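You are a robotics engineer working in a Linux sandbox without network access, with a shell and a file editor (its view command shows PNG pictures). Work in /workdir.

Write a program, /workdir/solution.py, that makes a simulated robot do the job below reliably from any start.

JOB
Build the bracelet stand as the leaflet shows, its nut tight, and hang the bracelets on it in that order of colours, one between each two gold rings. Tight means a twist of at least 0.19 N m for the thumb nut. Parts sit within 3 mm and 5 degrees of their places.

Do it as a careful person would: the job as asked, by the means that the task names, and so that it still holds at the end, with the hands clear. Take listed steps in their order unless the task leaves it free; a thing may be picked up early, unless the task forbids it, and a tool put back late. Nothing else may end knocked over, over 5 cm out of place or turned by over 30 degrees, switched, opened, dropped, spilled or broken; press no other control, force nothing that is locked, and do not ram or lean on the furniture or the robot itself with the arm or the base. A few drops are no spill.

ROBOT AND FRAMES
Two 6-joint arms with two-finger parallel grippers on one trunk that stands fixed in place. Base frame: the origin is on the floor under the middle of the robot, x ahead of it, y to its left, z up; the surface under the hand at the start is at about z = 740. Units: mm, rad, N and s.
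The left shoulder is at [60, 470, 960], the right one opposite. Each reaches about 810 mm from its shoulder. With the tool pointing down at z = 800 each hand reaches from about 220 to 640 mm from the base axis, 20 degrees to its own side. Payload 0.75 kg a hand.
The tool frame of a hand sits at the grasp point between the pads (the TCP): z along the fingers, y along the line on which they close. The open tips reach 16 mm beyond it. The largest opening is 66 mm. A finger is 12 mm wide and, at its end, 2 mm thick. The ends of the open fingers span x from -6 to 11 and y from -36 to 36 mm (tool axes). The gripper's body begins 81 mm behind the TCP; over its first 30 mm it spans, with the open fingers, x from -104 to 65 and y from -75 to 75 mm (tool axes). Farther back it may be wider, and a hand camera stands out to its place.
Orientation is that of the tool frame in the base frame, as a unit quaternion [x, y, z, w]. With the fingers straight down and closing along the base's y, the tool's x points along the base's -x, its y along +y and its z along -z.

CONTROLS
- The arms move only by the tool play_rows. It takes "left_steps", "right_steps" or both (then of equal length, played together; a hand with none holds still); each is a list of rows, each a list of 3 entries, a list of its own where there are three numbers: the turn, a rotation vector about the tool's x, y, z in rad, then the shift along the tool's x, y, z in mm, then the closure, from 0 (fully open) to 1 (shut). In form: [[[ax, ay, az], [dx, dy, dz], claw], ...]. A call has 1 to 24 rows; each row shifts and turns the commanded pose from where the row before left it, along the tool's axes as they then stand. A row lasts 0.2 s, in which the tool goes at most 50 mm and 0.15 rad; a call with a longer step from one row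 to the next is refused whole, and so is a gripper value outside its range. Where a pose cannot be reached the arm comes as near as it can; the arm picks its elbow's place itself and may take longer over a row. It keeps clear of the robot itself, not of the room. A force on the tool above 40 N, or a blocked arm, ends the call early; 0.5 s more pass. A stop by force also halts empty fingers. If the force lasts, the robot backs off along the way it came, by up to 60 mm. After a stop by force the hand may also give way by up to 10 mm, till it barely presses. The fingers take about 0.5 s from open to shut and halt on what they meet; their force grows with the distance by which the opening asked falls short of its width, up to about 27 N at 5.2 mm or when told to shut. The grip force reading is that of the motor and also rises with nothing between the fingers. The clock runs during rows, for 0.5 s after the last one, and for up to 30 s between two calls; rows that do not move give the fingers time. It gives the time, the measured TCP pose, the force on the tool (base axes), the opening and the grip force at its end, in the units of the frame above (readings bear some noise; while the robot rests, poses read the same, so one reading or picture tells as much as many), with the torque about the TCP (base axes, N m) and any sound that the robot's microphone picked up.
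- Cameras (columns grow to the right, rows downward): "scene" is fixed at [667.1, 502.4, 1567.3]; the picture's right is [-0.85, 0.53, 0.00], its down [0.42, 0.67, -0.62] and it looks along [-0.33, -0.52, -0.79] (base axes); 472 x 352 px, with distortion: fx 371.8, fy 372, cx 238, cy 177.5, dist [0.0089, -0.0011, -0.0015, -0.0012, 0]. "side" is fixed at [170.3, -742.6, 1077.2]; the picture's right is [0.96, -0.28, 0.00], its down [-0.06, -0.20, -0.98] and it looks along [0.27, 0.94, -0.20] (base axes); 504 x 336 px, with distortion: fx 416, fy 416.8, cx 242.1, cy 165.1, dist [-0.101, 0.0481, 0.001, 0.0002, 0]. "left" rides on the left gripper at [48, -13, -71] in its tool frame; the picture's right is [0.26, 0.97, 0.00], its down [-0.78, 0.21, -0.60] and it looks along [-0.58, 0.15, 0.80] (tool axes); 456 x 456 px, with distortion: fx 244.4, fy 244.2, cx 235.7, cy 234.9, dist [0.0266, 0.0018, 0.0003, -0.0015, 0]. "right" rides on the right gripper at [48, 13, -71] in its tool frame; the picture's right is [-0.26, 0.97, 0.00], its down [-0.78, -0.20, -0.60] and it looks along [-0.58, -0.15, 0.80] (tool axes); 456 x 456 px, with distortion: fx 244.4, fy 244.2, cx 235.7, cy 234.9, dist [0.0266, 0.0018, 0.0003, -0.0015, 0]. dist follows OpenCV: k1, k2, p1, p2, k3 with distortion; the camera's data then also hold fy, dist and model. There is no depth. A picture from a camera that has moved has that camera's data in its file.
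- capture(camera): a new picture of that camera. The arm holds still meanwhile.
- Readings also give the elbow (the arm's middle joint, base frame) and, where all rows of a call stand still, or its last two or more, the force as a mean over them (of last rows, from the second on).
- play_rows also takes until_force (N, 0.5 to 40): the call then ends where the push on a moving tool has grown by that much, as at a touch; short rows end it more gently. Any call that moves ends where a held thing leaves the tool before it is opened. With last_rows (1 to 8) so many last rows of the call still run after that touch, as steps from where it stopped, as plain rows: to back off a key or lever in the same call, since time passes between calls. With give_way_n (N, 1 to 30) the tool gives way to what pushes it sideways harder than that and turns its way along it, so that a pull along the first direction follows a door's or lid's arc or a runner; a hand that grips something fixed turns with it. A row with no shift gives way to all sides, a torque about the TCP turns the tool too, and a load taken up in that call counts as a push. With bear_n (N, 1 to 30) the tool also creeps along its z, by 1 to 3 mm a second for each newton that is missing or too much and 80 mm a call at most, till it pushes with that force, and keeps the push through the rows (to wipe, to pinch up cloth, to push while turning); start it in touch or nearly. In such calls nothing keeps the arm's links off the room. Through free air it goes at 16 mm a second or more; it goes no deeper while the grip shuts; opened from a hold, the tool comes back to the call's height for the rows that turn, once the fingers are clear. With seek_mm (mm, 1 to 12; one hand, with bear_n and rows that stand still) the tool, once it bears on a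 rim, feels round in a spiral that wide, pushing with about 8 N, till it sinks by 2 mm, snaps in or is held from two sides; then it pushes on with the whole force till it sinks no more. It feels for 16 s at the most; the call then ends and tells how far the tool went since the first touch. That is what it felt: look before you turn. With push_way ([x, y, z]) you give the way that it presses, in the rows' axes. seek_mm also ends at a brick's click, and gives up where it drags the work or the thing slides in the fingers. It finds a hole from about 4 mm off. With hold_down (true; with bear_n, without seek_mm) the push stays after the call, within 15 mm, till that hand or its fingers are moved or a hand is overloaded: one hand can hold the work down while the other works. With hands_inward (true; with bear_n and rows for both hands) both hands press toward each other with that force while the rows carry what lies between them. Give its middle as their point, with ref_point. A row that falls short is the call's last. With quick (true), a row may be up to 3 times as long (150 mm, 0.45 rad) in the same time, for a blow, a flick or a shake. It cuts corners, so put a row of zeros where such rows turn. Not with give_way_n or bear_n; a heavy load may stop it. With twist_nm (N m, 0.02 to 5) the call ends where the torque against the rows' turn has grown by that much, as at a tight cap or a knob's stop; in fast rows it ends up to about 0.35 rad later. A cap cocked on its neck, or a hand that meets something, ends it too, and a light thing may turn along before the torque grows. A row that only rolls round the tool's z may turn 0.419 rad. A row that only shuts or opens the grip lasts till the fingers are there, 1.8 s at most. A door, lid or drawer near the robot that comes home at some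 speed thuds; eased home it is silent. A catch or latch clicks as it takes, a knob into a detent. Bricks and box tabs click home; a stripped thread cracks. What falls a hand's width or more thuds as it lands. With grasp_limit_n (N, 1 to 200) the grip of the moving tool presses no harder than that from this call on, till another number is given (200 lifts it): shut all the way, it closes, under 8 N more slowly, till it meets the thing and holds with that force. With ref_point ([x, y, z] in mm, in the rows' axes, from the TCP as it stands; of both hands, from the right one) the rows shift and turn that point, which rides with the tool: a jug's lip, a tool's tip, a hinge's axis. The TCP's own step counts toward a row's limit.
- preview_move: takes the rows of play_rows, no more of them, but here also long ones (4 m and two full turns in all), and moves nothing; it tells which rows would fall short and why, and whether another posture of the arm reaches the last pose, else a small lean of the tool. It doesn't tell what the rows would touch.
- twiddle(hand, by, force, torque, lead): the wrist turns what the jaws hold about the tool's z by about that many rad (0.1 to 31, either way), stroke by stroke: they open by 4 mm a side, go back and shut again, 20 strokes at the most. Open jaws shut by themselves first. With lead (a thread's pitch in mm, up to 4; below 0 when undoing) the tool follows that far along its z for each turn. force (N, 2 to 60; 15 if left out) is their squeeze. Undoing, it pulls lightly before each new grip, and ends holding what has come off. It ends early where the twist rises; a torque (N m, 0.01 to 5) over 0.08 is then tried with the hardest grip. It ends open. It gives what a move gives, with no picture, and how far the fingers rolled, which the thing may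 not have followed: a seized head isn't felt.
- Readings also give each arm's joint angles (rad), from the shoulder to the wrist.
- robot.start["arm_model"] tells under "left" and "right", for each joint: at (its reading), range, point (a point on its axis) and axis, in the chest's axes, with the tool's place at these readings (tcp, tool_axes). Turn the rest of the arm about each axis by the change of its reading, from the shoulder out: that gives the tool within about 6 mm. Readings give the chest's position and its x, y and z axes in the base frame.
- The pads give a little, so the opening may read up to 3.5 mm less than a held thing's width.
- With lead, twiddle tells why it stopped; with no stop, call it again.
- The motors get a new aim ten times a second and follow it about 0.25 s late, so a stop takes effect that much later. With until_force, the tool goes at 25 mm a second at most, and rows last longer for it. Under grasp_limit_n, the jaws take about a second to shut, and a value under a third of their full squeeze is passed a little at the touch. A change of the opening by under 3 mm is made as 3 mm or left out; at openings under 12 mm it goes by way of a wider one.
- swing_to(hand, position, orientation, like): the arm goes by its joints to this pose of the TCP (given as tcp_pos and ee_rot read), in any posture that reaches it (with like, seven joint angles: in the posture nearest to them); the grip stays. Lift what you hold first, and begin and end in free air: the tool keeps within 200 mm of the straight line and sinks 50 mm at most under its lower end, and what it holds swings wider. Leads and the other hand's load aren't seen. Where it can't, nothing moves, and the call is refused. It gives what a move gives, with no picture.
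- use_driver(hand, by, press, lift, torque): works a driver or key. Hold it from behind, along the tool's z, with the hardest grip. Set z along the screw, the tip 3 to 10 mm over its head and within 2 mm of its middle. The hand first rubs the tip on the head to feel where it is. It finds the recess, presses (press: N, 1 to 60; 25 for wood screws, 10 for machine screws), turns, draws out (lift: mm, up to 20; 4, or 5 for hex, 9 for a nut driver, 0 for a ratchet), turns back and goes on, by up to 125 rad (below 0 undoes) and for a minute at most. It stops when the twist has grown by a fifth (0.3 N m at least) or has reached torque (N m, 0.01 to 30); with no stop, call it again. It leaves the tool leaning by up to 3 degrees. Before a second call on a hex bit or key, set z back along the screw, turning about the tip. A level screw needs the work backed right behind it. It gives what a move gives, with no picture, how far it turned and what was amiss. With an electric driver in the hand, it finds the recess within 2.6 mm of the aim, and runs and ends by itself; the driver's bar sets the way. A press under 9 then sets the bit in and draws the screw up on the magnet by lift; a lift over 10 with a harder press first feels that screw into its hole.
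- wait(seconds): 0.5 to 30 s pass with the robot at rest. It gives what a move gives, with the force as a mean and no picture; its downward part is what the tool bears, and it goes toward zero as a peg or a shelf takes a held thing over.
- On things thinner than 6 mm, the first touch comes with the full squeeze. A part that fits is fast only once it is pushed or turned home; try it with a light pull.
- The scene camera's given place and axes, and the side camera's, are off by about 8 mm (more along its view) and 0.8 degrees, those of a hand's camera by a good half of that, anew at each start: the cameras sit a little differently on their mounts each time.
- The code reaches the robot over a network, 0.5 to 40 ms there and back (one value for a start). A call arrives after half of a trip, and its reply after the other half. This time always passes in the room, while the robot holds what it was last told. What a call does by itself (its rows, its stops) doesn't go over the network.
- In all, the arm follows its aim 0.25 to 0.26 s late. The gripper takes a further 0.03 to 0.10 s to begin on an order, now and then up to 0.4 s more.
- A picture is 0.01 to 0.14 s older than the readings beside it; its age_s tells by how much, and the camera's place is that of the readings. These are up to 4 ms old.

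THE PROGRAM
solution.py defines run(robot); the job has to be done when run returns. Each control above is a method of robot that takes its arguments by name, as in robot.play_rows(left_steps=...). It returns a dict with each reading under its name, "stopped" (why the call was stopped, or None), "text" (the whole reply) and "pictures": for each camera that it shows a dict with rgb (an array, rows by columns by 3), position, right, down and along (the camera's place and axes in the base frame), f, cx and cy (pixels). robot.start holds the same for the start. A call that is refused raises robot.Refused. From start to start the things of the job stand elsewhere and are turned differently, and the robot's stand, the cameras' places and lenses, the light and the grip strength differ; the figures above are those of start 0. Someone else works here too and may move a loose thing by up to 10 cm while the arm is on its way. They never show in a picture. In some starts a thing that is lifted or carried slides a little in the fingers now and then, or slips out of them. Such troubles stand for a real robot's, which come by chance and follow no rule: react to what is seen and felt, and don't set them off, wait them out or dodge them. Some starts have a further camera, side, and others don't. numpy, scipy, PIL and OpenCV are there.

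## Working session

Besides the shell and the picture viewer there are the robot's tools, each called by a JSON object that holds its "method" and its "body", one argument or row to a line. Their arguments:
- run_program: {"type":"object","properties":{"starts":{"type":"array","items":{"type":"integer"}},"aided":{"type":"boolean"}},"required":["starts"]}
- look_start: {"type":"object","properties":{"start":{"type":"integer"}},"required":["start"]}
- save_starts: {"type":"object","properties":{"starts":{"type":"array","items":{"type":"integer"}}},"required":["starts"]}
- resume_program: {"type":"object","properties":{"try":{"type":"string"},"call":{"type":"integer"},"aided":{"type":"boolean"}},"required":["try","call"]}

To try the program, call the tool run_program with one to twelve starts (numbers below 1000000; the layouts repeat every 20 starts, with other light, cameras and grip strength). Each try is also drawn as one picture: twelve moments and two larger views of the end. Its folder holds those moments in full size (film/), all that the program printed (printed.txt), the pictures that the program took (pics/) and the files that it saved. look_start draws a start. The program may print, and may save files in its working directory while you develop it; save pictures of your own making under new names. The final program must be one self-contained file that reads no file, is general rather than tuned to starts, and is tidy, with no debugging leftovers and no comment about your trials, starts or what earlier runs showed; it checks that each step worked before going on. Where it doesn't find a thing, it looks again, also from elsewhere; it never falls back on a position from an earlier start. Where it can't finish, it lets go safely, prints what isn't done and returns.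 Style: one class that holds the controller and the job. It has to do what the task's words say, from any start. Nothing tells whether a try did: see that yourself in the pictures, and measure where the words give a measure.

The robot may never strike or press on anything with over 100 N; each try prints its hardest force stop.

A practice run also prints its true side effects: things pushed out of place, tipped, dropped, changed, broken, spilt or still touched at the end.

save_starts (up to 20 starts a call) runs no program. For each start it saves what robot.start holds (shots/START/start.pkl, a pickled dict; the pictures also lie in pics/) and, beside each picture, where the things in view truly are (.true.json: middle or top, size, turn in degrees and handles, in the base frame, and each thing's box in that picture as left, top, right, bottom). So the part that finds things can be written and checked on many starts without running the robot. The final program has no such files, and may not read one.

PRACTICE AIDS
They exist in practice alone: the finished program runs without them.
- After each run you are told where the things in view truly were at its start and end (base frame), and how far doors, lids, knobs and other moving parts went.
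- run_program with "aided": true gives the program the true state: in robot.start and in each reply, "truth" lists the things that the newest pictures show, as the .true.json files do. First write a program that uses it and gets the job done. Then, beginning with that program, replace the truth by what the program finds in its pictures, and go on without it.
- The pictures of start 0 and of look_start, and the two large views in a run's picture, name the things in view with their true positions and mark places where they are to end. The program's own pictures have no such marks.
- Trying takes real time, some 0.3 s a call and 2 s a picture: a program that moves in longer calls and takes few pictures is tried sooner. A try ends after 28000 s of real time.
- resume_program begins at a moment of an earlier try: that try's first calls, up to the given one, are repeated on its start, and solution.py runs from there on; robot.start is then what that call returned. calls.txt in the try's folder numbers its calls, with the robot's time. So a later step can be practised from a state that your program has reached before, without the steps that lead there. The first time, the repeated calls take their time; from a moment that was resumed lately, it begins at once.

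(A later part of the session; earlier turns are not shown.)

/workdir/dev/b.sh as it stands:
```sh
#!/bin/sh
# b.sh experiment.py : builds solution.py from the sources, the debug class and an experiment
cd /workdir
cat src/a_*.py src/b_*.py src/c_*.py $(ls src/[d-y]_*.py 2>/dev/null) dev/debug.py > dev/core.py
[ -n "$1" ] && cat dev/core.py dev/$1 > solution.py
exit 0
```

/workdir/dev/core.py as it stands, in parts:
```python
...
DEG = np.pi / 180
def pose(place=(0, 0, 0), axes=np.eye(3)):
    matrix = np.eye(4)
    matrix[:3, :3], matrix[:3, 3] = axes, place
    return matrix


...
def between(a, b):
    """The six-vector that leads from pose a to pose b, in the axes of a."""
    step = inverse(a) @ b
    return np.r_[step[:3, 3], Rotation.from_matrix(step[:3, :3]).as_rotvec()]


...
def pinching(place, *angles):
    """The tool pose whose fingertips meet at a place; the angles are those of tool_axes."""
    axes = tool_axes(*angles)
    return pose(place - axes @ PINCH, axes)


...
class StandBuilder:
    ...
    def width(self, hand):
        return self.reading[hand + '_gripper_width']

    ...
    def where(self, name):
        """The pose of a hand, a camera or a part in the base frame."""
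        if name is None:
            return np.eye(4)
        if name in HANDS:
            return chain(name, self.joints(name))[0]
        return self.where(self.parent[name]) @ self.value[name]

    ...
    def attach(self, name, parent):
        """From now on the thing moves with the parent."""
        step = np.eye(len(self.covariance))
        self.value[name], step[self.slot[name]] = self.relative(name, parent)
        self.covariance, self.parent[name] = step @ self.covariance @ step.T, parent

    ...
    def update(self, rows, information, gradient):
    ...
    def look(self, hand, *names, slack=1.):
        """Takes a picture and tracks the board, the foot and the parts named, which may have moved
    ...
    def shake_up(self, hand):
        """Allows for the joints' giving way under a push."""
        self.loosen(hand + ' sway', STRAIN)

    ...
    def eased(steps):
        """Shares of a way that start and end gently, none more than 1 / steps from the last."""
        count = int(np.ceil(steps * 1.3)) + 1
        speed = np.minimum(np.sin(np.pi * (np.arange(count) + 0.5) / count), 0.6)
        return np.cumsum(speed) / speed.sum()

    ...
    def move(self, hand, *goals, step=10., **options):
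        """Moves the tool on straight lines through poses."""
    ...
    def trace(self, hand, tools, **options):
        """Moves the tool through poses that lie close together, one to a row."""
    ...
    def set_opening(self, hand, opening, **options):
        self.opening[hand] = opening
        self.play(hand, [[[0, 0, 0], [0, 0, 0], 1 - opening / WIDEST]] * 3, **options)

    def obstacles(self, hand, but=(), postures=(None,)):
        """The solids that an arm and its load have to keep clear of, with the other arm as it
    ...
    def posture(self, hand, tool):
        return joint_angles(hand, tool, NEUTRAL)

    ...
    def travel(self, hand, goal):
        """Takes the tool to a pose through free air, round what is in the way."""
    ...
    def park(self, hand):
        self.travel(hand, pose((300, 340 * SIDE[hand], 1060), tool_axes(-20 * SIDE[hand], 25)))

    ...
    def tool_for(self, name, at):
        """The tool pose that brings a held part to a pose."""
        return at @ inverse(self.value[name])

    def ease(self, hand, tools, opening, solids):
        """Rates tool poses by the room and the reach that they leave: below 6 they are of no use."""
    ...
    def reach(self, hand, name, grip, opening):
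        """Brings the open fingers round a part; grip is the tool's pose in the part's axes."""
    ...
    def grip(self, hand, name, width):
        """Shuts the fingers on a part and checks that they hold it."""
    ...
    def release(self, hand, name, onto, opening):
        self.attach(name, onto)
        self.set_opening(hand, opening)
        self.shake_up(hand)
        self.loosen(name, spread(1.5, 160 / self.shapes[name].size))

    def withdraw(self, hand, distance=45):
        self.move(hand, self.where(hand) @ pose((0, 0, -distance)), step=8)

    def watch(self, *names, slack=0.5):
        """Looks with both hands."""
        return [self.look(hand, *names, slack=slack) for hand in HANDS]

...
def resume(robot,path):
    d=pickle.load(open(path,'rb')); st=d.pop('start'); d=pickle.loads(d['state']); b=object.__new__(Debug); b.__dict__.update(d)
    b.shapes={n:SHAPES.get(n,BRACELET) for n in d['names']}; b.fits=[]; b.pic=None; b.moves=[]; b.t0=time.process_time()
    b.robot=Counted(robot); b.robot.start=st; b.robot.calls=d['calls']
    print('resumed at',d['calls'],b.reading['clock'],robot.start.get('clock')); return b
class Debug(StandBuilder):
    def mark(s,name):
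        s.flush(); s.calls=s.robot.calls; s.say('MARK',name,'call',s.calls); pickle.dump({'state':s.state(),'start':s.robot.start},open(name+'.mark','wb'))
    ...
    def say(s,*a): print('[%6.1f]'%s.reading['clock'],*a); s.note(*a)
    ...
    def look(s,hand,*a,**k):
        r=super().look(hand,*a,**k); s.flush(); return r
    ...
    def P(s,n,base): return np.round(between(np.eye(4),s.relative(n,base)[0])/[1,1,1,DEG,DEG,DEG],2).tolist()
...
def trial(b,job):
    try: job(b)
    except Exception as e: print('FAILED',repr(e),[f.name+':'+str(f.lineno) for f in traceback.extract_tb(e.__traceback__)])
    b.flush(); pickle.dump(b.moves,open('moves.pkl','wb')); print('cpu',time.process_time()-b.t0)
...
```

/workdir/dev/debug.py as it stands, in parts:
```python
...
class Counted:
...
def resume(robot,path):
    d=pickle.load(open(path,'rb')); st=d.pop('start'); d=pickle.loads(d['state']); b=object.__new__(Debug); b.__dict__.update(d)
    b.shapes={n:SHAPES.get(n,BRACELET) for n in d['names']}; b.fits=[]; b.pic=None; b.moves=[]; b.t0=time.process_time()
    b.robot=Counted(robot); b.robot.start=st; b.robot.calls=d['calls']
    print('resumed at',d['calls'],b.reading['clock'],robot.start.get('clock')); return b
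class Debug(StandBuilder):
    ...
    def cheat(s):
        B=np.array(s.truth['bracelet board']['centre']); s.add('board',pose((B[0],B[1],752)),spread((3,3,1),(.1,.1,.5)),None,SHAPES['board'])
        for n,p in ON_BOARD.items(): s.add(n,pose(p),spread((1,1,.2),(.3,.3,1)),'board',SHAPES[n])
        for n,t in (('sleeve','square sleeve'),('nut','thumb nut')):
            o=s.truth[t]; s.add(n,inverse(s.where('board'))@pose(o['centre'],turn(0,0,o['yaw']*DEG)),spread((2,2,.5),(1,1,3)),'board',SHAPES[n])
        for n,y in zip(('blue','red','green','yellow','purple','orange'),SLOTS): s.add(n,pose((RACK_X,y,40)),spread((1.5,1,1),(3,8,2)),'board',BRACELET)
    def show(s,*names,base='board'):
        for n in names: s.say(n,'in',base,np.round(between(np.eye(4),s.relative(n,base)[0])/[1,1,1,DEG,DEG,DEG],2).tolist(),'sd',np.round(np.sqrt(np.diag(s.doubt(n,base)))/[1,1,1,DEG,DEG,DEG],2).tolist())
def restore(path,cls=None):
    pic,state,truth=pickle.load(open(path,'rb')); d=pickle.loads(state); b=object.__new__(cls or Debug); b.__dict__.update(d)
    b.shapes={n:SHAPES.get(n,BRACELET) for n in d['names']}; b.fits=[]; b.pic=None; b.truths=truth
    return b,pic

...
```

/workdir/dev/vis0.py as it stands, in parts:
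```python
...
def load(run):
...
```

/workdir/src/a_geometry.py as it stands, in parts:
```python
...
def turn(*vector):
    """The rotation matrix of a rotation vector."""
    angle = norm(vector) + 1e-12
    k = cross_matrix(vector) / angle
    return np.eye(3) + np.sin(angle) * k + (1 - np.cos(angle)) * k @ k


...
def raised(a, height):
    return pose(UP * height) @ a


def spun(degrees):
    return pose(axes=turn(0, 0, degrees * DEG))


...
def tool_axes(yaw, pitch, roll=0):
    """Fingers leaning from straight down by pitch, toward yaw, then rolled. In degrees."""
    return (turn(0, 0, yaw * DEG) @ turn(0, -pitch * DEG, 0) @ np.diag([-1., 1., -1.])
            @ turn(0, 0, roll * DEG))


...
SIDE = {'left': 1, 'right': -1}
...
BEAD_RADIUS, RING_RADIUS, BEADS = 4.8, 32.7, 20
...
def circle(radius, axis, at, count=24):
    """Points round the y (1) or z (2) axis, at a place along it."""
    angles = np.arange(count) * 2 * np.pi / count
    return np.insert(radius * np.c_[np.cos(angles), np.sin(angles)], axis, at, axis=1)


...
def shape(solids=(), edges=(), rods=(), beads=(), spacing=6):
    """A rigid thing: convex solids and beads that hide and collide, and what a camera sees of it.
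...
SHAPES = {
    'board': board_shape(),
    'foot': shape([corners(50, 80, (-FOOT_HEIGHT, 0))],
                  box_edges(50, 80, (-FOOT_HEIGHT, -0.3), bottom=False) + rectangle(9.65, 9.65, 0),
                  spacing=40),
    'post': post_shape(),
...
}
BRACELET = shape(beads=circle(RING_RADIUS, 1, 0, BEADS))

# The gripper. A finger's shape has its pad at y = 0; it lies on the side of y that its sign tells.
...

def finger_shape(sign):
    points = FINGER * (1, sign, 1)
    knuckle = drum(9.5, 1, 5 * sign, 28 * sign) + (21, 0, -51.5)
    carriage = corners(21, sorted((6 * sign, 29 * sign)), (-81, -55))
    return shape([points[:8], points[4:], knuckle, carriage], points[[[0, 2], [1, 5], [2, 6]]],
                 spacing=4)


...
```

{"method": "resume_program", "body": {
  "try": "018_start3",
  "call": 157,
  "aided": true
}}

```text
start 3: the program ran to its end; ended at 321 s after 57 calls; force stops 0; side effects: tbar nut is still touched; picture: runs/023_start3/film.png
truly, at the start (base frame, mm): square post middle [538.0, -175.0, 846.0], turned -90.0 degrees; square sleeve middle [521.0, 312.0, 760.0], turned 178.0 degrees; velvet bar middle [330.0, 35.0, 780.0], turned -90.0 degrees; bead bracelet middle [427.0, 230.0, 792.0], turned -172.0 degrees; bead bracelet middle [427.0, -210.0, 792.0], turned -172.0 degrees; bead bracelet middle [427.0, -110.0, 792.0], turned -172.0 degrees; bead bracelet middle [427.0, 280.0, 792.0], turned -172.0 degrees; bead bracelet middle [427.0, 180.0, 792.0], turned -172.0 degrees; bead bracelet middle [427.0, -160.0, 792.0], turned -172.0 degrees; thumb nut middle [535.0, 260.0, 760.0], turned 90.0 degrees; bracelet board middle [435.0, 35.0, 761.0], turned -90.0 degrees; marble foot middle [495.0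, 35.0, 765.0], turned -90.0 degrees; bracelet stand leaflet middle [712.0, -48.0, 873.0], turned -84.0 degrees
truly, at the end (base frame, mm): square post middle [495.0, 37.0, 852.0], turned -91.0 degrees; square sleeve middle [495.0, 35.0, 786.0], turned -91.0 degrees; velvet bar middle [495.0, 37.0, 914.0], turned -91.0 degrees; bead bracelet middle [427.0, 229.0, 792.0], turned 90.0 degrees; bead bracelet middle [427.0, -211.0, 792.0], turned 90.0 degrees; bead bracelet middle [427.0, -111.0, 792.0], turned 90.0 degrees; bead bracelet middle [427.0, 279.0, 792.0], turned 90.0 degrees; bead bracelet middle [427.0, 179.0, 792.0], turned 90.0 degrees; bead bracelet middle [427.0, -161.0, 792.0], turned 90.0 degrees; thumb nut middle [495.0, 38.0, 948.0], turned 66.0 degrees; marble foot middle [495.0, 35.0, 765.0], turned -90.0 degrees; bracelet board middle [435.0, 35.0, 761.0], turned -90.0 degrees; bracelet stand leaflet middle [712.0, -48.0, 873.0], turned -84.0 degrees
resumed at 157 232.6 232.6
[ 263.0] width 26.0
[ 266.6] nut in left [4.73, -0.4, 18.91, -159.75, -22.83, 65.63] sd [0.74, 0.38, 0.32, 0.36, 0.28, 3.38]
[ 286.7] nut in post [3.55, 0.34, 221.37, 1.13, 0.7, 179.36] sd [0.21, 0.2, 0.14, 0.34, 0.31, 3.08]
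[ 289.6] 20 [0.47, 0.15, 203.73, 1.46, 1.14, 179.64] true [496.0, 36.0, 962.0] 180.0 1 [495.0, 35.0, 850.0] 0 F [-0.5, 1.9, -0.2] [-0.04, 0.03, -0.02]
[ 291.8] 12 [-0.5, 0.62, 195.65, 0.28, -0.0, 179.47] true [495.0, 36.0, 954.0] -180.0 0 [495.0, 35.0, 850.0] 0 F [-3.7, 5.4, -1.1] [-0.13, 0.01, -0.13]
[ 293.5] 12 [0.23, 1.69, 198.87, -0.14, 0.02, 179.99] true [496.0, 37.0, 957.0] -179.0 0 [495.0, 35.0, 850.0] 0 F [-2.8, 5.4, -0.8] [0.0, 0.06, -0.02]
[ 293.5] MARK nuthover call 193
[ 296.1] 7 [0.44, -0.06, 193.82, 0.48, -0.49, -179.83] true [496.0, 36.0, 952.0] -179.0 1 [495.0, 35.0, 850.0] 0 F [1.2, -1.6, 2.2] [0.05, 0.14, 0.08]
[ 298.4] 4 [-0.1, -0.22, 188.65, -0.47, -0.28, 179.61] true [495.0, 36.0, 947.0] -180.0 0 [495.0, 35.0, 850.0] 0 F [-1.1, 4.0, 2.3] [-0.01, -0.01, 0.01]
[ 303.3] -15 [-0.12, -0.11, 188.74, -0.13, -0.58, 150.26] true [495.0, 35.0, 947.0] 151.0 0 [495.0, 35.0, 850.0] 0 F [5.3, -8.1, -1.4] [0.04, 0.08, 0.13]
[ 308.4] -45 [-0.04, -0.05, 188.73, 0.57, -1.0, 120.07] true [495.0, 35.0, 947.0] 121.0 0 [495.0, 35.0, 850.0] 0 F [4.6, -4.1, -0.9] [0.16, 0.01, 0.03]
[ 313.6] -75 [0.75, 1.3, 188.68, 0.3, -0.17, 89.13] true [496.0, 37.0, 947.0] 90.0 1 [496.0, 36.0, 851.0] 1 F [-3.3, 2.8, -0.4] [-0.03, -0.2, 0.15]
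[ 317.9] -100 [0.85, 1.41, 188.57, 0.18, -0.33, 64.88] true [496.0, 36.0, 947.0] 66.0 0 [495.0, 36.0, 850.0] 0 F [-7.9, 4.5, 0.0] [0.04, -0.17, 0.13]
[ 317.9] MARK stroke1 call 211
[ 320.4] pull [0.15, 3.23, 190.17, 0.62, -0.45, 64.47] true [495.0, 38.0, 948.0] 66.0 1 [495.0, 37.0, 852.0] 1 F [1.1, -0.2, -7.0] [0.06, -0.28, 0.09]
cpu 9.04294256
```

```bash
cd /workdir; cat > dev/x_nut.py <<'E'
def run(robot): trial(resume(robot,'/workdir/runs/023_start3/stroke1.mark'),nut)
def nut(b):
    h='left'; o='right'
    def T():
        t=b.truth; return 'true',t['thumb nut']['centre'],t['thumb nut']['yaw'],t['square post']['yaw'],t['marble foot']['yaw'],'F',b.reading['left_force'],b.reading['left_moment']
    def tool(a):
        return pose(b.where('nut')[:3,3])@pinching((0,0,2.5),a,45)
    b.release(h,'nut','post',44)
    for n in range(24):
        b.trace(h,[tool(-100+115*s) for s in b.eased(14)])
        b.watch('bar','post','nut')
        for _ in range(2):
            b.move(h,tool(15),step=3); b.look(h,'bar','post','nut')
            if norm(between(b.where(h),tool(15))[:3])<1.5: break
        b.set_opening(h,0); b.shake_up(h)
        b.trace(h,[tool(15-115*s) for s in b.eased(16)],free=False)
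        b.watch('bar','post','nut',slack=1); b.say(n,b.width(h),b.P('nut','post')[:3],b.P('post','foot')[5],b.P('foot','board')[5],*T())
        b.set_opening(h,44)
        if abs(b.truth['marble foot']['yaw']+90)>3: break
    b.mark('tight')
E
dev/b.sh x_nut.py
```

```text
(no output)
```

{"method": "resume_program", "body": {
  "try": "023_start3",
  "call": 211,
  "aided": true
}}

```text
start 3: the program ran to its end; ended at 632 s after 206 calls; force stops 0; side effects: tbar nut is still touched; picture: runs/024_start3/film.png
truly, at the start (base frame, mm): square post middle [538.0, -175.0, 846.0], turned -90.0 degrees; square sleeve middle [521.0, 312.0, 760.0], turned 178.0 degrees; velvet bar middle [330.0, 35.0, 780.0], turned -90.0 degrees; bead bracelet middle [427.0, 230.0, 792.0], turned -172.0 degrees; bead bracelet middle [427.0, -210.0, 792.0], turned -172.0 degrees; bead bracelet middle [427.0, -110.0, 792.0], turned -172.0 degrees; bead bracelet middle [427.0, 280.0, 792.0], turned -172.0 degrees; bead bracelet middle [427.0, 180.0, 792.0], turned -172.0 degrees; bead bracelet middle [427.0, -160.0, 792.0], turned -172.0 degrees; thumb nut middle [535.0, 260.0, 760.0], turned 90.0 degrees; bracelet board middle [435.0, 35.0, 761.0], turned -90.0 degrees; marble foot middle [495.0, 35.0, 765.0], turned -90.0 degrees; bracelet stand leaflet middle [712.0, -48.0, 873.0], turned -84.0 degrees
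truly, at the end (base frame, mm): square post middle [498.0, 31.0, 851.0], turned -90.0 degrees; square sleeve middle [496.0, 34.0, 786.0], turned -90.0 degrees; velvet bar middle [500.0, 27.0, 913.0], turned -90.0 degrees; bead bracelet middle [427.0, 229.0, 792.0], turned 90.0 degrees; bead bracelet middle [427.0, -211.0, 792.0], turned 90.0 degrees; bead bracelet middle [427.0, -111.0, 792.0], turned 90.0 degrees; bead bracelet middle [427.0, 279.0, 792.0], turned 90.0 degrees; bead bracelet middle [427.0, 179.0, 792.0], turned 90.0 degrees; bead bracelet middle [427.0, -161.0, 792.0], turned 90.0 degrees; thumb nut middle [500.0, 26.0, 941.0], turned 165.0 degrees; marble foot middle [495.0, 35.0, 765.0], turned -90.0 degrees; bracelet board middle [435.0, 35.0, 761.0], turned -90.0 degrees; bracelet stand leaflet middle [712.0, -48.0, 873.0], turned -84.0 degrees
F [-7.8, 5.3, 0.2] [-0.07, -0.09, 0.13]
[ 368.6] 2 24.8 [0.8, -0.32, 187.57] 0.65 0.13 true [496.0, 34.0, 946.0] 79.0 -92.0 -90.0 F [-7.5, 5.9, 0.0] [0.05, -0.13, 0.1]
[ 385.9] 3 25.1 [0.65, -0.07, 187.04] 0.64 -0.05 true [496.0, 34.0, 945.0] -31.0 -92.0 -90.0 F [-7.1, 4.8, 0.6] [-0.01, -0.23, 0.11]
[ 402.2] 4 25.1 [0.87, -0.62, 186.74] 0.64 0.33 true [496.0, 35.0, 945.0] -138.0 -92.0 -90.0 F [-7.7, 4.4, -0.6] [-0.1, -0.23, 0.13]
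[ 419.0] 5 25.4 [0.63, -0.46, 187.39] 0.63 0.31 true [495.0, 34.0, 945.0] 111.0 -90.0 -90.0 F [-7.7, 4.2, 0.0] [0.05, -0.15, 0.09]
[ 434.2] 6 25.7 [2.2, -0.78, 185.85] 0.63 0.32 true [496.0, 34.0, 944.0] -3.0 -92.0 -90.0 F [-8.6, 4.6, 0.5] [-0.09, -0.1, 0.09]
[ 452.0] 7 26.0 [2.11, -0.35, 185.48] 0.64 0.3 true [496.0, 34.0, 944.0] -118.0 -92.0 -90.0 F [-6.7, 4.6, 0.9] [0.06, -0.14, 0.1]
[ 468.3] 8 25.7 [1.26, 0.33, 185.07] 0.65 0.3 true [495.0, 35.0, 944.0] 126.0 -92.0 -90.0 F [-7.2, 5.2, -0.3] [0.05, -0.13, 0.13]
[ 483.8] 9 24.8 [1.11, -1.27, 184.78] 0.64 0.29 true [495.0, 32.0, 944.0] 9.0 -91.0 -90.0 F [-7.7, 3.7, 0.5] [-0.17, -0.09, 0.12]
[ 501.6] 10 25.1 [2.21, -0.13, 184.55] 0.63 0.28 true [496.0, 36.0, 943.0] -101.0 -92.0 -90.0 F [-7.1, 3.5, 1.2] [-0.08, -0.08, 0.03]
[ 519.6] 11 24.8 [1.46, -0.76, 184.19] 0.63 0.26 true [495.0, 33.0, 943.0] 151.0 -92.0 -90.0 F [-7.3, 6.5, -0.2] [0.05, -0.17, 0.12]
[ 535.7] 12 25.1 [2.48, 0.11, 183.96] 0.64 0.25 true [496.0, 35.0, 943.0] 41.0 -92.0 -90.0 F [-8.1, 4.2, -1.2] [0.03, -0.15, 0.14]
[ 551.0] 13 25.1 [1.82, -1.49, 182.92] 0.65 0.24 true [496.0, 35.0, 942.0] -66.0 -92.0 -90.0 F [-8.4, 4.9, -1.0] [-0.1, -0.2, 0.13]
[ 566.4] 14 25.1 [2.39, -1.1, 182.67] 0.66 0.24 true [496.0, 34.0, 942.0] -175.0 -92.0 -90.0 F [-7.4, 4.8, -0.1] [-0.06, -0.22, 0.13]
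[ 582.7] 15 25.1 [1.23, -0.38, 182.94] 0.66 -0.31 true [496.0, 35.0, 942.0] 78.0 -92.0 -90.0 F [-1.4, 0.9, 1.5] [0.11, -0.06, 0.05]
[ 599.7] 16 25.1 [1.06, -1.13, 182.31] 0.67 -0.12 true [496.0, 34.0, 941.0] -30.0 -92.0 -90.0 F [-7.5, 5.2, -1.3] [-0.06, -0.21, 0.11]
[ 615.1] 17 25.1 [1.68, -0.43, 182.37] 0.67 -0.08 true [496.0, 34.0, 941.0] -139.0 -92.0 -90.0 F [-7.0, 5.2, 0.2] [0.09, -0.26, 0.13]
[ 631.5]   TEXT stopped in row 19 (left hand): the held thing left the tool; the commanded pose is now the measured one
FAILED Mishap('stopped in row 19 (left hand): the held thing left the tool; the commanded pose is now the measured one') ['trial:1238', 'nut:1263', 'trace:879', 'follow:1216', 'follow:827', 'play:1210', 'play:795']
cpu 22.17393942
```

```bash
cd /workdir; tail -12 runs/024_start3/log.txt | cut -c1-200; tail -3 runs/024_start3/calls.txt | cut -c1-300; ls runs/024_start3/film
```

```text
[ 615.1]   move l 22 [499.  46. 954.] e [  9.   7. -10.   1.  14.   5.] [ 2.7  3.7 -1.2] F [-7.0, 5.2, 0.2]
[ 615.1]   pic 210 left  board:0.73/42/0 bar:0.62/99/30 nut:0.57/54/26
[ 615.1]   pic 211 right bar:0.50/138/-2 nut:0.71/35/12
[ 615.1] 17 25.1 [1.68, -0.43, 182.37] 0.67 -0.08 true [496.0, 34.0, 941.0] -139.0 -92.0 -90.0 F [-7.0, 5.2, 0.2] [0.09, -0.26, 0.13]
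[ 621.8]   move l 20 [488.  33. 950.] e [-1.  2.  1. -3.  5. -0.] [-1.4  0.4 -2. ] F [-0.3, -0.1, 1.4]
[ 621.8]   pic 212 left  board:0.97/53/0 foot:0.96/23/-2 bar:0.58/156/32 nut:0.59/38/1
[ 621.8]   pic 213 right bar:0.52/146/2 nut:0.67/19/18
[ 623.7]   move l 3 [487.  32. 954.] e [-2. -5.  6. -4. -7.  1.] [-1.4 -1.6  0.4] F [5.8, -9.9, 0.0]
[ 623.7]   pic 214 left  board:0.97/52/0 foot:0.96/23/-4 bar:0.61/166/-8 nut:0.62/38/-6
[ 625.2]   move l 2 [488.  32. 956.] e [-1. -1. -3. -1. -1. -1.] [-0.1 -0.9  1.6] F [-5.5, 8.1, -0.8]
[ 625.2]   pic 215 left  board:0.97/52/0 foot:0.97/21/-5 bar:0.62/166/-11 nut:0.62/38/-13
[ 631.5]   TEXT stopped in row 19 (left hand): the held thing left the tool; the commanded pose is now the measured one
415 625.3 s capture
416 626.8 s play_rows
417 631.5 s play_rows
00_231s.png
01_256s.png
02_273s.png
03_308s.png
04_344s.png
05_386s.png
06_409s.png
07_460s.png
08_509s.png
09_566s.png
10_600s.png
11_632s.png
```

View /workdir/runs/024_start3/film.png

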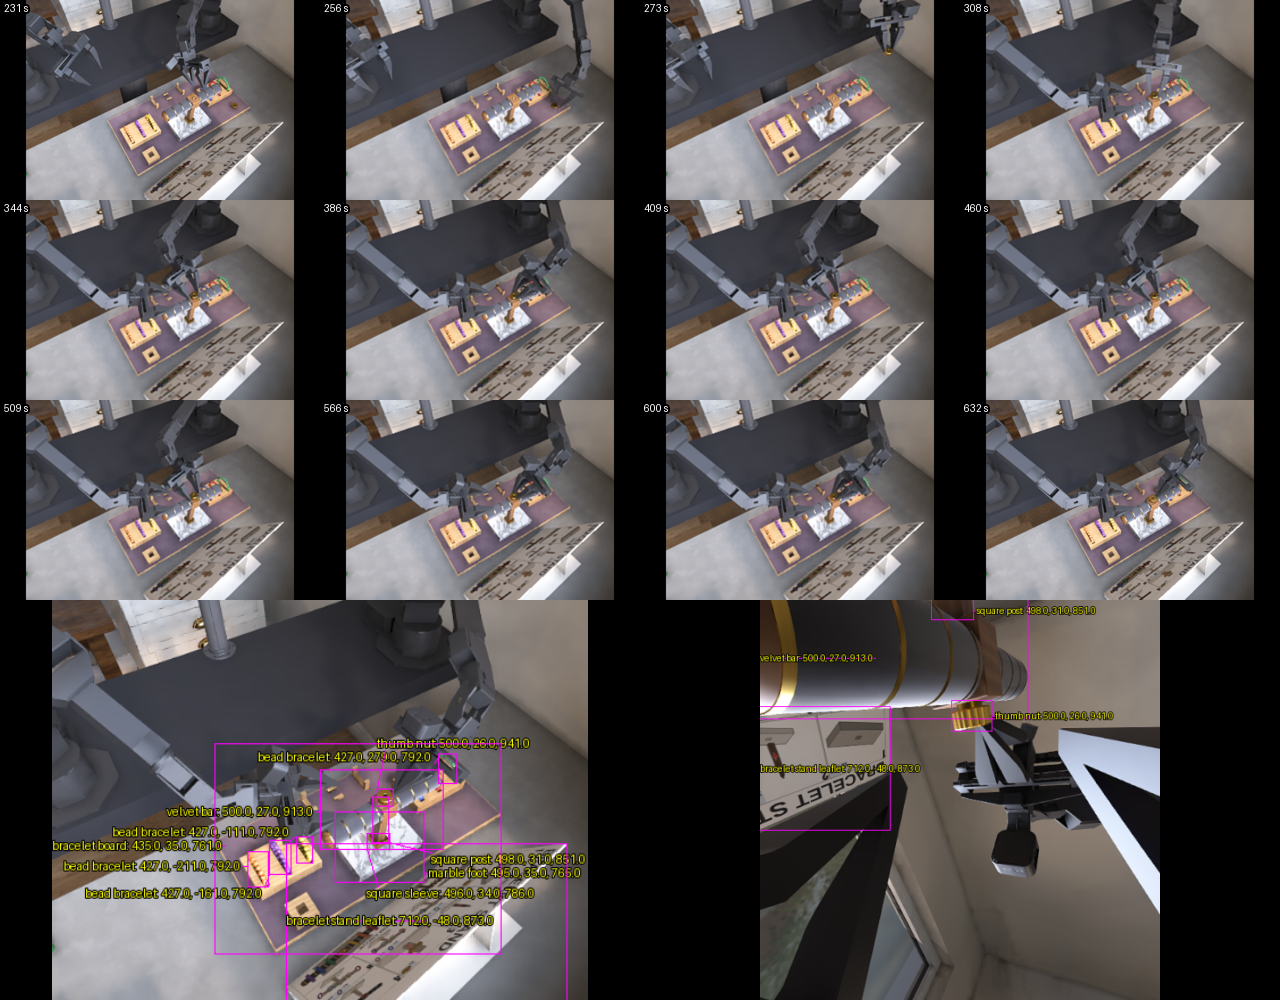

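```bash
cd /workdir; cat >> dev/debug.py <<'E'
def resume_snap(robot,path,mark,calls):
    b,pic=restore(path); b.moves=[]; b.t0=time.process_time(); b.robot=Counted(robot); b.robot.start=pickle.load(open(mark,'rb'))['start']; b.robot.calls=calls
    print('resumed at',calls,b.reading['clock'],robot.start.get('clock')); return b
E
cat > dev/x_nut.py <<'E'
def run(robot): trial(resume_snap(robot,'/workdir/runs/024_start3/p215.pkl','/workdir/runs/023_start3/stroke1.mark',415),nut)
def nut(b):
    h='left'; o='right'
    def T():
        t=b.truth; return 'true',t['thumb nut']['centre'],t['thumb nut']['yaw'],t['square post']['yaw'],t['marble foot']['yaw'],'F',b.reading['left_force'],b.reading['left_moment'],b.reading['left_finger_force']
    def tool(a):
        return pose(b.where('nut')[:3,3])@pinching((0,0,2.5),a,50)@pose((0,0,5))
    for _ in range(3):
        b.move(h,tool(15),step=3); b.watch('bar','post','nut')
        if norm(between(b.where(h),tool(15))[:3])<1.2: break
    b.set_opening(h,0); b.shake_up(h)
    for a in range(5,-100,-8):
        b.trace(h,[tool(a+4),tool(a)],free=False)
        b.look(h,'bar','post','nut',slack=1); b.say(a,b.width(h),b.P('nut','left')[:3],*T())
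E
dev/b.sh x_nut.py
```

```text
(no output)
```

{"method": "resume_program", "body": {
  "try": "024_start3",
  "call": 415,
  "aided": true
}}

```text
start 3: the program ran to its end; ended at 655 s after 38 calls; force stops 0; side effects: tbar nut is still touched; picture: runs/025_start3/film.png
truly, at the start (base frame, mm): square post middle [538.0, -175.0, 846.0], turned -90.0 degrees; square sleeve middle [521.0, 312.0, 760.0], turned 178.0 degrees; velvet bar middle [330.0, 35.0, 780.0], turned -90.0 degrees; bead bracelet middle [427.0, 230.0, 792.0], turned -172.0 degrees; bead bracelet middle [427.0, -210.0, 792.0], turned -172.0 degrees; bead bracelet middle [427.0, -110.0, 792.0], turned -172.0 degrees; bead bracelet middle [427.0, 280.0, 792.0], turned -172.0 degrees; bead bracelet middle [427.0, 180.0, 792.0], turned -172.0 degrees; bead bracelet middle [427.0, -160.0, 792.0], turned -172.0 degrees; thumb nut middle [535.0, 260.0, 760.0], turned 90.0 degrees; bracelet board middle [435.0, 35.0, 761.0], turned -90.0 degrees; marble foot middle [495.0, 35.0, 765.0], turned -90.0 degrees; bracelet stand leaflet middle [712.0, -48.0, 873.0], turned -84.0 degrees
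truly, at the end (base frame, mm): square post middle [496.0, 36.0, 850.0], turned -93.0 degrees; square sleeve middle [495.0, 35.0, 786.0], turned -92.0 degrees; velvet bar middle [496.0, 36.0, 913.0], turned -93.0 degrees; bead bracelet middle [427.0, 229.0, 792.0], turned 90.0 degrees; bead bracelet middle [427.0, -211.0, 792.0], turned 90.0 degrees; bead bracelet middle [427.0, -111.0, 792.0], turned 90.0 degrees; bead bracelet middle [427.0, 279.0, 792.0], turned 90.0 degrees; bead bracelet middle [427.0, 179.0, 792.0], turned 90.0 degrees; bead bracelet middle [427.0, -161.0, 792.0], turned 90.0 degrees; thumb nut middle [496.0, 36.0, 941.0], turned 158.0 degrees; marble foot middle [495.0, 35.0, 765.0], turned -90.0 degrees; bracelet board middle [435.0, 35.0, 761.0], turned -90.0 degrees; bracelet stand leaflet middle [712.0, -48.0, 873.0], turned -84.0 degrees
resumed at 415 625.2 625.3
[ 635.2] 5 25.7 [8.01, 0.08, 13.49] true [496.0, 35.0, 941.0] -148.0 -92.0 -90.0 F [4.5, -8.5, 2.6] [0.01, 0.08, 0.16] 24.1
[ 636.8] -3 25.7 [8.05, 0.02, 13.37] true [496.0, 35.0, 941.0] -156.0 -92.0 -90.0 F [4.4, -7.4, 0.7] [0.04, 0.06, 0.17] 24.1
[ 638.2] -11 25.7 [7.95, 0.04, 13.5] true [496.0, 34.0, 941.0] -163.0 -92.0 -90.0 F [3.5, -7.1, 0.5] [0.08, -0.04, 0.14] 24.2
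[ 639.8] -19 25.7 [7.96, -0.01, 13.43] true [496.0, 34.0, 941.0] -171.0 -92.0 -90.0 F [3.4, -5.5, 0.5] [0.07, -0.04, 0.15] 23.5
[ 641.3] -27 25.1 [7.79, -0.03, 13.17] true [498.0, 34.0, 941.0] -173.0 -92.0 -90.0 F [3.2, -5.8, -0.5] [0.14, -0.05, 0.12] 24.4
[ 642.8] -35 25.1 [8.98, -0.91, 10.95] true [499.0, 33.0, 941.0] 180.0 -92.0 -90.0 F [4.3, -5.1, 0.9] [0.18, 0.03, 0.19] 23.4
[ 644.3] -43 25.1 [8.27, -0.77, 12.29] true [498.0, 34.0, 941.0] 173.0 -92.0 -90.0 F [4.3, -5.2, 0.2] [0.23, 0.04, 0.14] 23.9
[ 645.8] -51 25.1 [8.03, -0.67, 12.67] true [497.0, 35.0, 941.0] 166.0 -93.0 -90.0 F [-5.6, 3.4, 3.1] [0.1, -0.16, 0.25] 24.2
[ 647.4] -59 25.1 [7.88, -0.81, 12.98] true [497.0, 35.0, 941.0] 160.0 -93.0 -90.0 F [-5.8, 3.8, 2.6] [0.07, -0.19, 0.42] 24.1
[ 648.9] -67 25.7 [8.16, -0.18, 12.4] true [497.0, 35.0, 941.0] 159.0 -93.0 -90.0 F [-5.7, 3.0, 2.4] [0.04, -0.15, 0.35] 24.8
[ 650.4] -75 26.0 [7.67, -0.17, 12.54] true [496.0, 35.0, 941.0] 159.0 -93.0 -90.0 F [-5.5, 3.8, 3.9] [-0.04, -0.11, 0.28] 24.0
[ 651.9] -83 25.7 [7.8, 0.11, 12.25] true [495.0, 35.0, 941.0] 159.0 -92.0 -90.0 F [-6.7, 3.7, 2.3] [0.02, -0.09, 0.19] 24.1
[ 653.5] -91 25.1 [8.17, 0.85, 12.51] true [495.0, 36.0, 941.0] 159.0 -92.0 -90.0 F [-6.5, 3.5, 2.2] [-0.09, -0.04, 0.24] 24.2
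[ 655.0] -99 25.1 [8.59, -0.74, 11.88] true [496.0, 36.0, 941.0] 158.0 -93.0 -90.0 F [-7.3, 3.7, 2.7] [0.12, -0.04, 0.43] 23.7
cpu 3.9868195030000004
```

```bash
cd /workdir; cat > dev/x_nut.py <<'E'
def run(robot): trial(resume_snap(robot,'/workdir/runs/024_start3/p215.pkl','/workdir/runs/023_start3/stroke1.mark',415),nut)
def nut(b):
    h='left'; o='right'
    def T():
        t=b.truth; return 'true',t['thumb nut']['centre'],(t['thumb nut']['yaw']-t['square post']['yaw'])%360,t['square post']['yaw'],t['marble foot']['yaw'],'F',b.reading['left_force'],b.reading['left_moment'],b.reading['left_finger_force']
    for tw,depth,pitch,a0,a1 in ((.05,5,50,15,-95),(.1,5,50,15,-95),(.15,5,50,15,-95),(.2,5,50,15,-60),(.25,5,50,15,-40),(5,5,50,-50,-95),(5,8,62,15,-30),(5,3,40,0,-45),(5,5,50,15,-30)):
        def tool(a):
            return pose(b.where('nut')[:3,3])@pinching((0,0,2.5),a,pitch)@pose((0,0,depth))
        if b.posture(h,tool(a0)) is None or b.posture(h,tool(a1)) is None: continue
        now=np.arctan2(*b.where(h)[1::-1,2])/DEG
        b.trace(h,[tool(now+(a0-now)*s) for s in b.eased(14)])
        b.watch('bar','post','nut')
        for _ in range(3):
            b.move(h,tool(a0),step=3); b.look(h,'bar','post','nut')
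            if norm(between(b.where(h),tool(a0))[:3])<1.5: break
        b.set_opening(h,0); b.shake_up(h)
        try: b.trace(h,[tool(a0+(a1-a0)*s) for s in b.eased((a0-a1)/7)],free=False,twist_nm=tw)
        except Mishap as e: pass
        b.look(h,'bar','post','nut',slack=1); b.say(tw,depth,pitch,round(np.arctan2(*b.where(h)[1::-1,2])/DEG),b.width(h),b.P('nut','left')[:3],*T())
        b.set_opening(h,44); b.shake_up(h)
E
dev/b.sh x_nut.py
```

```text
(no output)
```

{"method": "resume_program", "body": {
  "try": "024_start3",
  "call": 415,
  "aided": true
}}

```text
start 3: the program ran to its end; ended at 717 s after 65 calls; force stops 0; side effects: tbar bar is still touched; picture: runs/026_start3/film.png
truly, at the start (base frame, mm): square post middle [538.0, -175.0, 846.0], turned -90.0 degrees; square sleeve middle [521.0, 312.0, 760.0], turned 178.0 degrees; velvet bar middle [330.0, 35.0, 780.0], turned -90.0 degrees; bead bracelet middle [427.0, 230.0, 792.0], turned -172.0 degrees; bead bracelet middle [427.0, -210.0, 792.0], turned -172.0 degrees; bead bracelet middle [427.0, -110.0, 792.0], turned -172.0 degrees; bead bracelet middle [427.0, 280.0, 792.0], turned -172.0 degrees; bead bracelet middle [427.0, 180.0, 792.0], turned -172.0 degrees; bead bracelet middle [427.0, -160.0, 792.0], turned -172.0 degrees; thumb nut middle [535.0, 260.0, 760.0], turned 90.0 degrees; bracelet board middle [435.0, 35.0, 761.0], turned -90.0 degrees; marble foot middle [495.0, 35.0, 765.0], turned -90.0 degrees; bracelet stand leaflet middle [712.0, -48.0, 873.0], turned -84.0 degrees
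truly, at the end (base frame, mm): square post middle [495.0, 35.0, 850.0], turned -91.0 degrees; square sleeve middle [495.0, 35.0, 786.0], turned -92.0 degrees; velvet bar middle [495.0, 35.0, 913.0], turned -91.0 degrees; bead bracelet middle [427.0, 229.0, 792.0], turned 90.0 degrees; bead bracelet middle [427.0, -211.0, 792.0], turned 90.0 degrees; bead bracelet middle [427.0, -111.0, 792.0], turned 90.0 degrees; bead bracelet middle [427.0, 279.0, 792.0], turned 90.0 degrees; bead bracelet middle [427.0, 179.0, 792.0], turned 90.0 degrees; bead bracelet middle [427.0, -161.0, 792.0], turned 90.0 degrees; thumb nut middle [495.0, 35.0, 941.0], turned 158.0 degrees; marble foot middle [495.0, 35.0, 765.0], turned -90.0 degrees; bracelet board middle [435.0, 35.0, 761.0], turned -90.0 degrees; bracelet stand leaflet middle [712.0, -48.0, 873.0], turned -84.0 degrees
resumed at 415 625.2 625.3
[ 638.7] 0.05 5 50 -95 24.8 [7.24, 0.36, 11.84] true [495.0, 37.0, 941.0] 251.0 -93.0 -90.0 F [-6.4, 3.5, 0.2] [-0.09, -0.09, 0.36] 24.5
[ 650.2]   TEXT stopped in row 4 (left hand): the torque grew by the amount asked; the commanded pose is now the measured one
[ 650.2] 0.1 5 50 13 25.1 [6.02, -0.66, 10.92] true [495.0, 37.0, 941.0] 250.0 -91.0 -90.0 F [-4.8, 7.6, -0.2] [-0.12, -0.16, -0.07] 24.0
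[ 664.7]   TEXT stopped in row 4 (left hand): the torque grew by the amount asked; the commanded pose is now the measured one
[ 664.7] 0.15 5 50 9 25.4 [6.17, 0.0, 11.89] true [495.0, 37.0, 941.0] 250.0 -91.0 -90.0 F [-4.0, 7.0, 0.1] [-0.09, -0.05, -0.05] 23.9
[ 680.5] 0.2 5 50 -59 25.1 [4.92, -0.87, 12.58] true [498.0, 34.0, 941.0] 249.0 -92.0 -90.0 F [-5.4, 3.3, 1.0] [-0.08, -0.16, 0.27] 23.6
[ 697.1] 0.25 5 50 -39 26.0 [6.23, 0.27, 12.37] true [495.0, 36.0, 941.0] 250.0 -93.0 -90.0 F [5.1, -6.9, 0.6] [0.14, 0.04, 0.25] 24.4
[ 712.0] 5 5 50 -95 24.8 [7.75, -0.68, 10.56] true [496.0, 36.0, 941.0] 249.0 -93.0 -90.0 F [-7.6, 3.2, -2.5] [0.01, -0.12, 0.27] 23.9
FAILED Mishap('a place is out of reach') ['trial:1238', 'nut:1264', 'move:868']
cpu 6.1149239049999995
```

```bash
cd /workdir; python3 - <<'E'
p='/workdir/src/a_geometry.py'; s=open(p).read()
s=s.replace("""BRACELET = shape(beads=circle(RING_RADIUS, 1, 0, BEADS))
""","""
# The leaflet's order, as each bracelet's place along the bar (to the left of the post).
BAYS = {'green': -39., 'yellow': 39., 'blue': -71., 'orange': 71., 'purple': -103., 'red': 103.}
SHAPES.update(dict.fromkeys(BAYS, shape(beads=circle(RING_RADIUS, 1, 0, BEADS))))
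""")
s=s.replace("""def finger_shape(sign):""","""def hold(width, opening, cost, depth, *pinch):
    \"\"\"A way to hold a part: the tool's pose in its axes, with the tips a depth beyond the pinch.\"\"\"
    return SimpleNamespace(tool=pinching(*pinch) @ pose((0, 0, depth)),
                           width=width, opening=opening, cost=cost)


def spins(count):
    return [spun(360 * k / count) for k in range(count)]


SYMMETRIES = {'post': spins(4), 'sleeve': spins(4), 'bar': spins(2), 'nut': spins(24)}
SYMMETRIES.update(dict.fromkeys(BAYS, [pose(axes=turn(0, 2 * np.pi * k / BEADS, 0)) @ spin
                                       for k in range(BEADS) for spin in spins(2)]))
HOLDS = {
    'post': [hold(25, 45, abs(pitch - 62) / 5, 3, (0, 0, 62), 45, pitch) for pitch in (62, 52, 72)]
    + [hold(18, 40, 3, 3, (0, 0, z), 0, pitch) for z in (62, 85) for pitch in (62, 75)],
    'sleeve': [hold(32, opening, abs(pitch - 52) / 8 + (52 - opening) / 4, 1, (0, 0, 1), 0, pitch)
               for pitch in (52, 44, 60, 25, 0) for opening in (52, 42)],
    'bar': [hold(40, 62 - (pitch - 32) / 2, (pitch - 32) / 4, 6, (0, 39 * side, 0), 0, pitch, roll)
            for pitch in (32, 40, 46) for side in (1, -1) for roll in (90, -90)],
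    'nut': [hold(26, opening, abs(pitch - 48) / 8 + (44 - opening) / 4, 3, (0, 0, 3), 0, pitch)
            for pitch in (48, 56, 38, 15) for opening in (44, 36)],
}
HOLDS.update(dict.fromkeys(BAYS, [hold(9.6, 30, 0, 4, (-RING_RADIUS, 0, 0), 0, 90)]))


def finger_shape(sign):""")
open(p,'w').write(s)
p='/workdir/dev/debug.py'; s=open(p).read()
s=s.replace("SHAPES.get(n,BRACELET)","SHAPES[n]").replace("'board',BRACELET)","'board',SHAPES[n])")
open(p,'w').write(s)
E
cat > dev/x_br.py <<'E'
def run(robot): trial(resume_snap(robot,'/workdir/runs/024_start3/p215.pkl','/workdir/runs/023_start3/stroke1.mark',415),job)
def rate(b,h,name,tools,op=30):
    return b.ease(h,tools,op,b.obstacles(h,but=(name,),postures=()))
def pickb(b,h,name,pitches):
    g=HOLDS[name][0]; W=b.where(name); solids=b.obstacles(h,but=(name,))
    R=[(min(b.ease(h,[W@S@g.tool@pose((0,0,-d)) for d in (0,55)],30,solids),25)-abs(np.arccos(-(W@S@g.tool)[2,2])/DEG-pitches)/10,k) for k,S in enumerate(SYMMETRIES[name])]
    e,k=max(R); b.say('pick',h,name,round(e),(W@SYMMETRIES[name][k]@g.tool)[:3,2]*10)
    b.reach(h,name,SYMMETRIES[name][k]@g.tool,30); b.grip(h,name,9.6); b.say('width',b.width(h)); b.show(name,base=h)
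def tr(b): return [(o['centre'],o['yaw'],o['tilt']) for o in b.truths if 'bead' in o['name'] and o['centre'][2]>800]
def job(b):
    b.withdraw('left'); b.park('left'); b.park('right')
    b.attach('bar','foot'); b.attach('post','bar')
    pickb(b,'left','green',45)
    b.move('left',raised(b.where('left'),40),step=5); b.look('left','green',slack=3); b.show('green',base='left'); b.say(tr(b))
    b.travel('left',pose((370,45,1040),tool_axes(-90,65))); b.look('left','green',slack=3); b.show('green',base='left'); b.say(tr(b))
    b.mark('held')
    pickb(b,'right','green',65); b.say(tr(b))
    b.set_opening('left',30); b.withdraw('left'); b.look('right','green',slack=3); b.show('green',base='right'); b.say(tr(b)); b.park('left')
    b.mark('handed')
    thread(b,'right','green')
def thread(b,h,name):
    s=SIDE[h]; solids=b.obstacles(h,but=(name,),postures=())
    at=lambda y,z,S:b.tool_for(name,b.where('bar')@pose((0,y,z))@S)
    R=[(min(b.ease(h,[at(160*s,0,S),at(BAYS[name],0,S),at(BAYS[name],-8,S)],30,solids),14)-abs(np.arccos(-at(0,0,S)[2,2])/DEG-65)/10,k) for k,S in enumerate(SYMMETRIES[name])]
    e,k=max(R); S=SYMMETRIES[name][k]; b.say('thread',e,at(0,0,S)[:3,2]*10)
    b.travel(h,at(170*s,0,S)); b.look(h,'bar',name,slack=2); b.say(b.P(name,'bar')[:3],tr(b))
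    for y,z in ((145*s,0),(115*s,0),(BAYS[name],0),(BAYS[name],-7)):
        b.move(h,at(y,z,S),step=6); b.look(h,'bar',name,slack=2); b.say(y,z,b.P(name,'bar')[:3],tr(b))
    b.release(h,name,'bar',30); b.look(h,'bar',name,slack=2); b.say(b.P(name,'bar')[:3],tr(b))
    b.withdraw(h); b.look(h,'bar',name,slack=2); b.say(b.P(name,'bar')[:3],tr(b))
E
dev/b.sh x_br.py
```

```text
(no output)
```

{"method": "resume_program", "body": {
  "try": "024_start3",
  "call": 415,
  "aided": true
}}

```text
start 3: the program ran to its end; ended at 729 s after 51 calls; force stops 0; side effects: none; picture: runs/027_start3/film.png
truly, at the start (base frame, mm): square post middle [538.0, -175.0, 846.0], turned -90.0 degrees; square sleeve middle [521.0, 312.0, 760.0], turned 178.0 degrees; velvet bar middle [330.0, 35.0, 780.0], turned -90.0 degrees; bead bracelet middle [427.0, 230.0, 792.0], turned -172.0 degrees; bead bracelet middle [427.0, -210.0, 792.0], turned -172.0 degrees; bead bracelet middle [427.0, -110.0, 792.0], turned -172.0 degrees; bead bracelet middle [427.0, 280.0, 792.0], turned -172.0 degrees; bead bracelet middle [427.0, 180.0, 792.0], turned -172.0 degrees; bead bracelet middle [427.0, -160.0, 792.0], turned -172.0 degrees; thumb nut middle [535.0, 260.0, 760.0], turned 90.0 degrees; bracelet board middle [435.0, 35.0, 761.0], turned -90.0 degrees; marble foot middle [495.0, 35.0, 765.0], turned -90.0 degrees; bracelet stand leaflet middle [712.0, -48.0, 873.0], turned -84.0 degrees
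truly, at the end (base frame, mm): square post middle [495.0, 35.0, 850.0], turned -92.0 degrees; square sleeve middle [495.0, 35.0, 786.0], turned -91.0 degrees; velvet bar middle [495.0, 35.0, 913.0], turned -92.0 degrees; bead bracelet middle [427.0, 229.0, 792.0], turned 90.0 degrees; bead bracelet middle [427.0, -211.0, 792.0], turned 90.0 degrees; bead bracelet middle [427.0, -111.0, 792.0], turned 90.0 degrees; bead bracelet middle [494.0, -4.0, 905.0], turned 178.0 degrees; bead bracelet middle [427.0, 179.0, 792.0], turned 90.0 degrees; bead bracelet middle [427.0, -161.0, 792.0], turned 90.0 degrees; thumb nut middle [495.0, 35.0, 941.0], turned -139.0 degrees; bracelet board middle [435.0, 35.0, 761.0], turned -90.0 degrees; marble foot middle [495.0, 35.0, 765.0], turned -90.0 degrees; bracelet stand leaflet middle [712.0, -48.0, 873.0], turned -84.0 degrees
resumed at 415 625.2 625.3
[ 644.4] pick left green 24 [-5.9  0.  -8.1]
[ 665.5] width 8.4
[ 665.5] green in left [4.38, -0.32, 43.76, -171.36, -0.1, 54.58] sd [0.85, 0.4, 0.75, 0.48, 0.75, 0.62]
[ 669.0] green in left [4.62, -0.35, 43.73, -171.15, -0.19, 55.22] sd [0.68, 0.18, 0.56, 0.16, 0.16, 0.21]
[ 669.0] [([427.0, 279.0, 831.0], 97.0, 88)]
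[ 674.6] green in left [4.71, -0.45, 43.66, -170.99, -0.33, 55.38] sd [0.61, 0.16, 0.5, 0.14, 0.12, 0.17]
[ 674.6] [([369.0, 8.0, 1018.0], -90.0, 90)]
[ 674.6] MARK held call 436
[ 674.6] pick right green 25 [ 0.1  8.8 -4.8]
[ 690.7] width 8.4
[ 690.7] green in right [3.97, -1.12, 43.57, 127.52, 0.78, 126.85] sd [1.08, 0.38, 0.59, 0.34, 0.18, 0.15]
[ 690.7] [([369.0, 9.0, 1017.0], -91.0, 90)]
[ 694.9] green in right [3.99, -1.14, 43.4, 127.49, 0.81, 126.88] sd [0.91, 0.38, 0.55, 0.32, 0.14, 0.11]
[ 694.9] [([369.0, 9.0, 1017.0], -91.0, 90)]
[ 699.8] MARK handed call 450
[ 699.8] thread 11.556703254720352 [ 9.5 -0.2 -3.2]
[ 712.6] [1.02, -172.31, 1.11] [([491.0, -138.0, 914.0], 178.0, 90)]
[ 715.2] -145 0 [1.5, -147.4, 0.62] [([492.0, -113.0, 913.0], 178.0, 90)]
[ 717.9] -115 0 [0.98, -117.4, 2.86] [([492.0, -83.0, 916.0], 178.0, 90)]
[ 722.6] -39.0 0 [0.53, -38.47, 1.12] [([495.0, -3.0, 914.0], 179.0, 90)]
[ 724.3] -39.0 -7 [-0.56, -38.65, -7.57] [([494.0, -3.0, 905.0], 178.0, 90)]
[ 725.9] [-0.56, -38.7, -7.52] [([494.0, -4.0, 905.0], 178.0, 90)]
[ 728.8] [-1.01, -38.72, -7.06] [([494.0, -4.0, 905.0], 178.0, 90)]
cpu 6.4904271620000005
```

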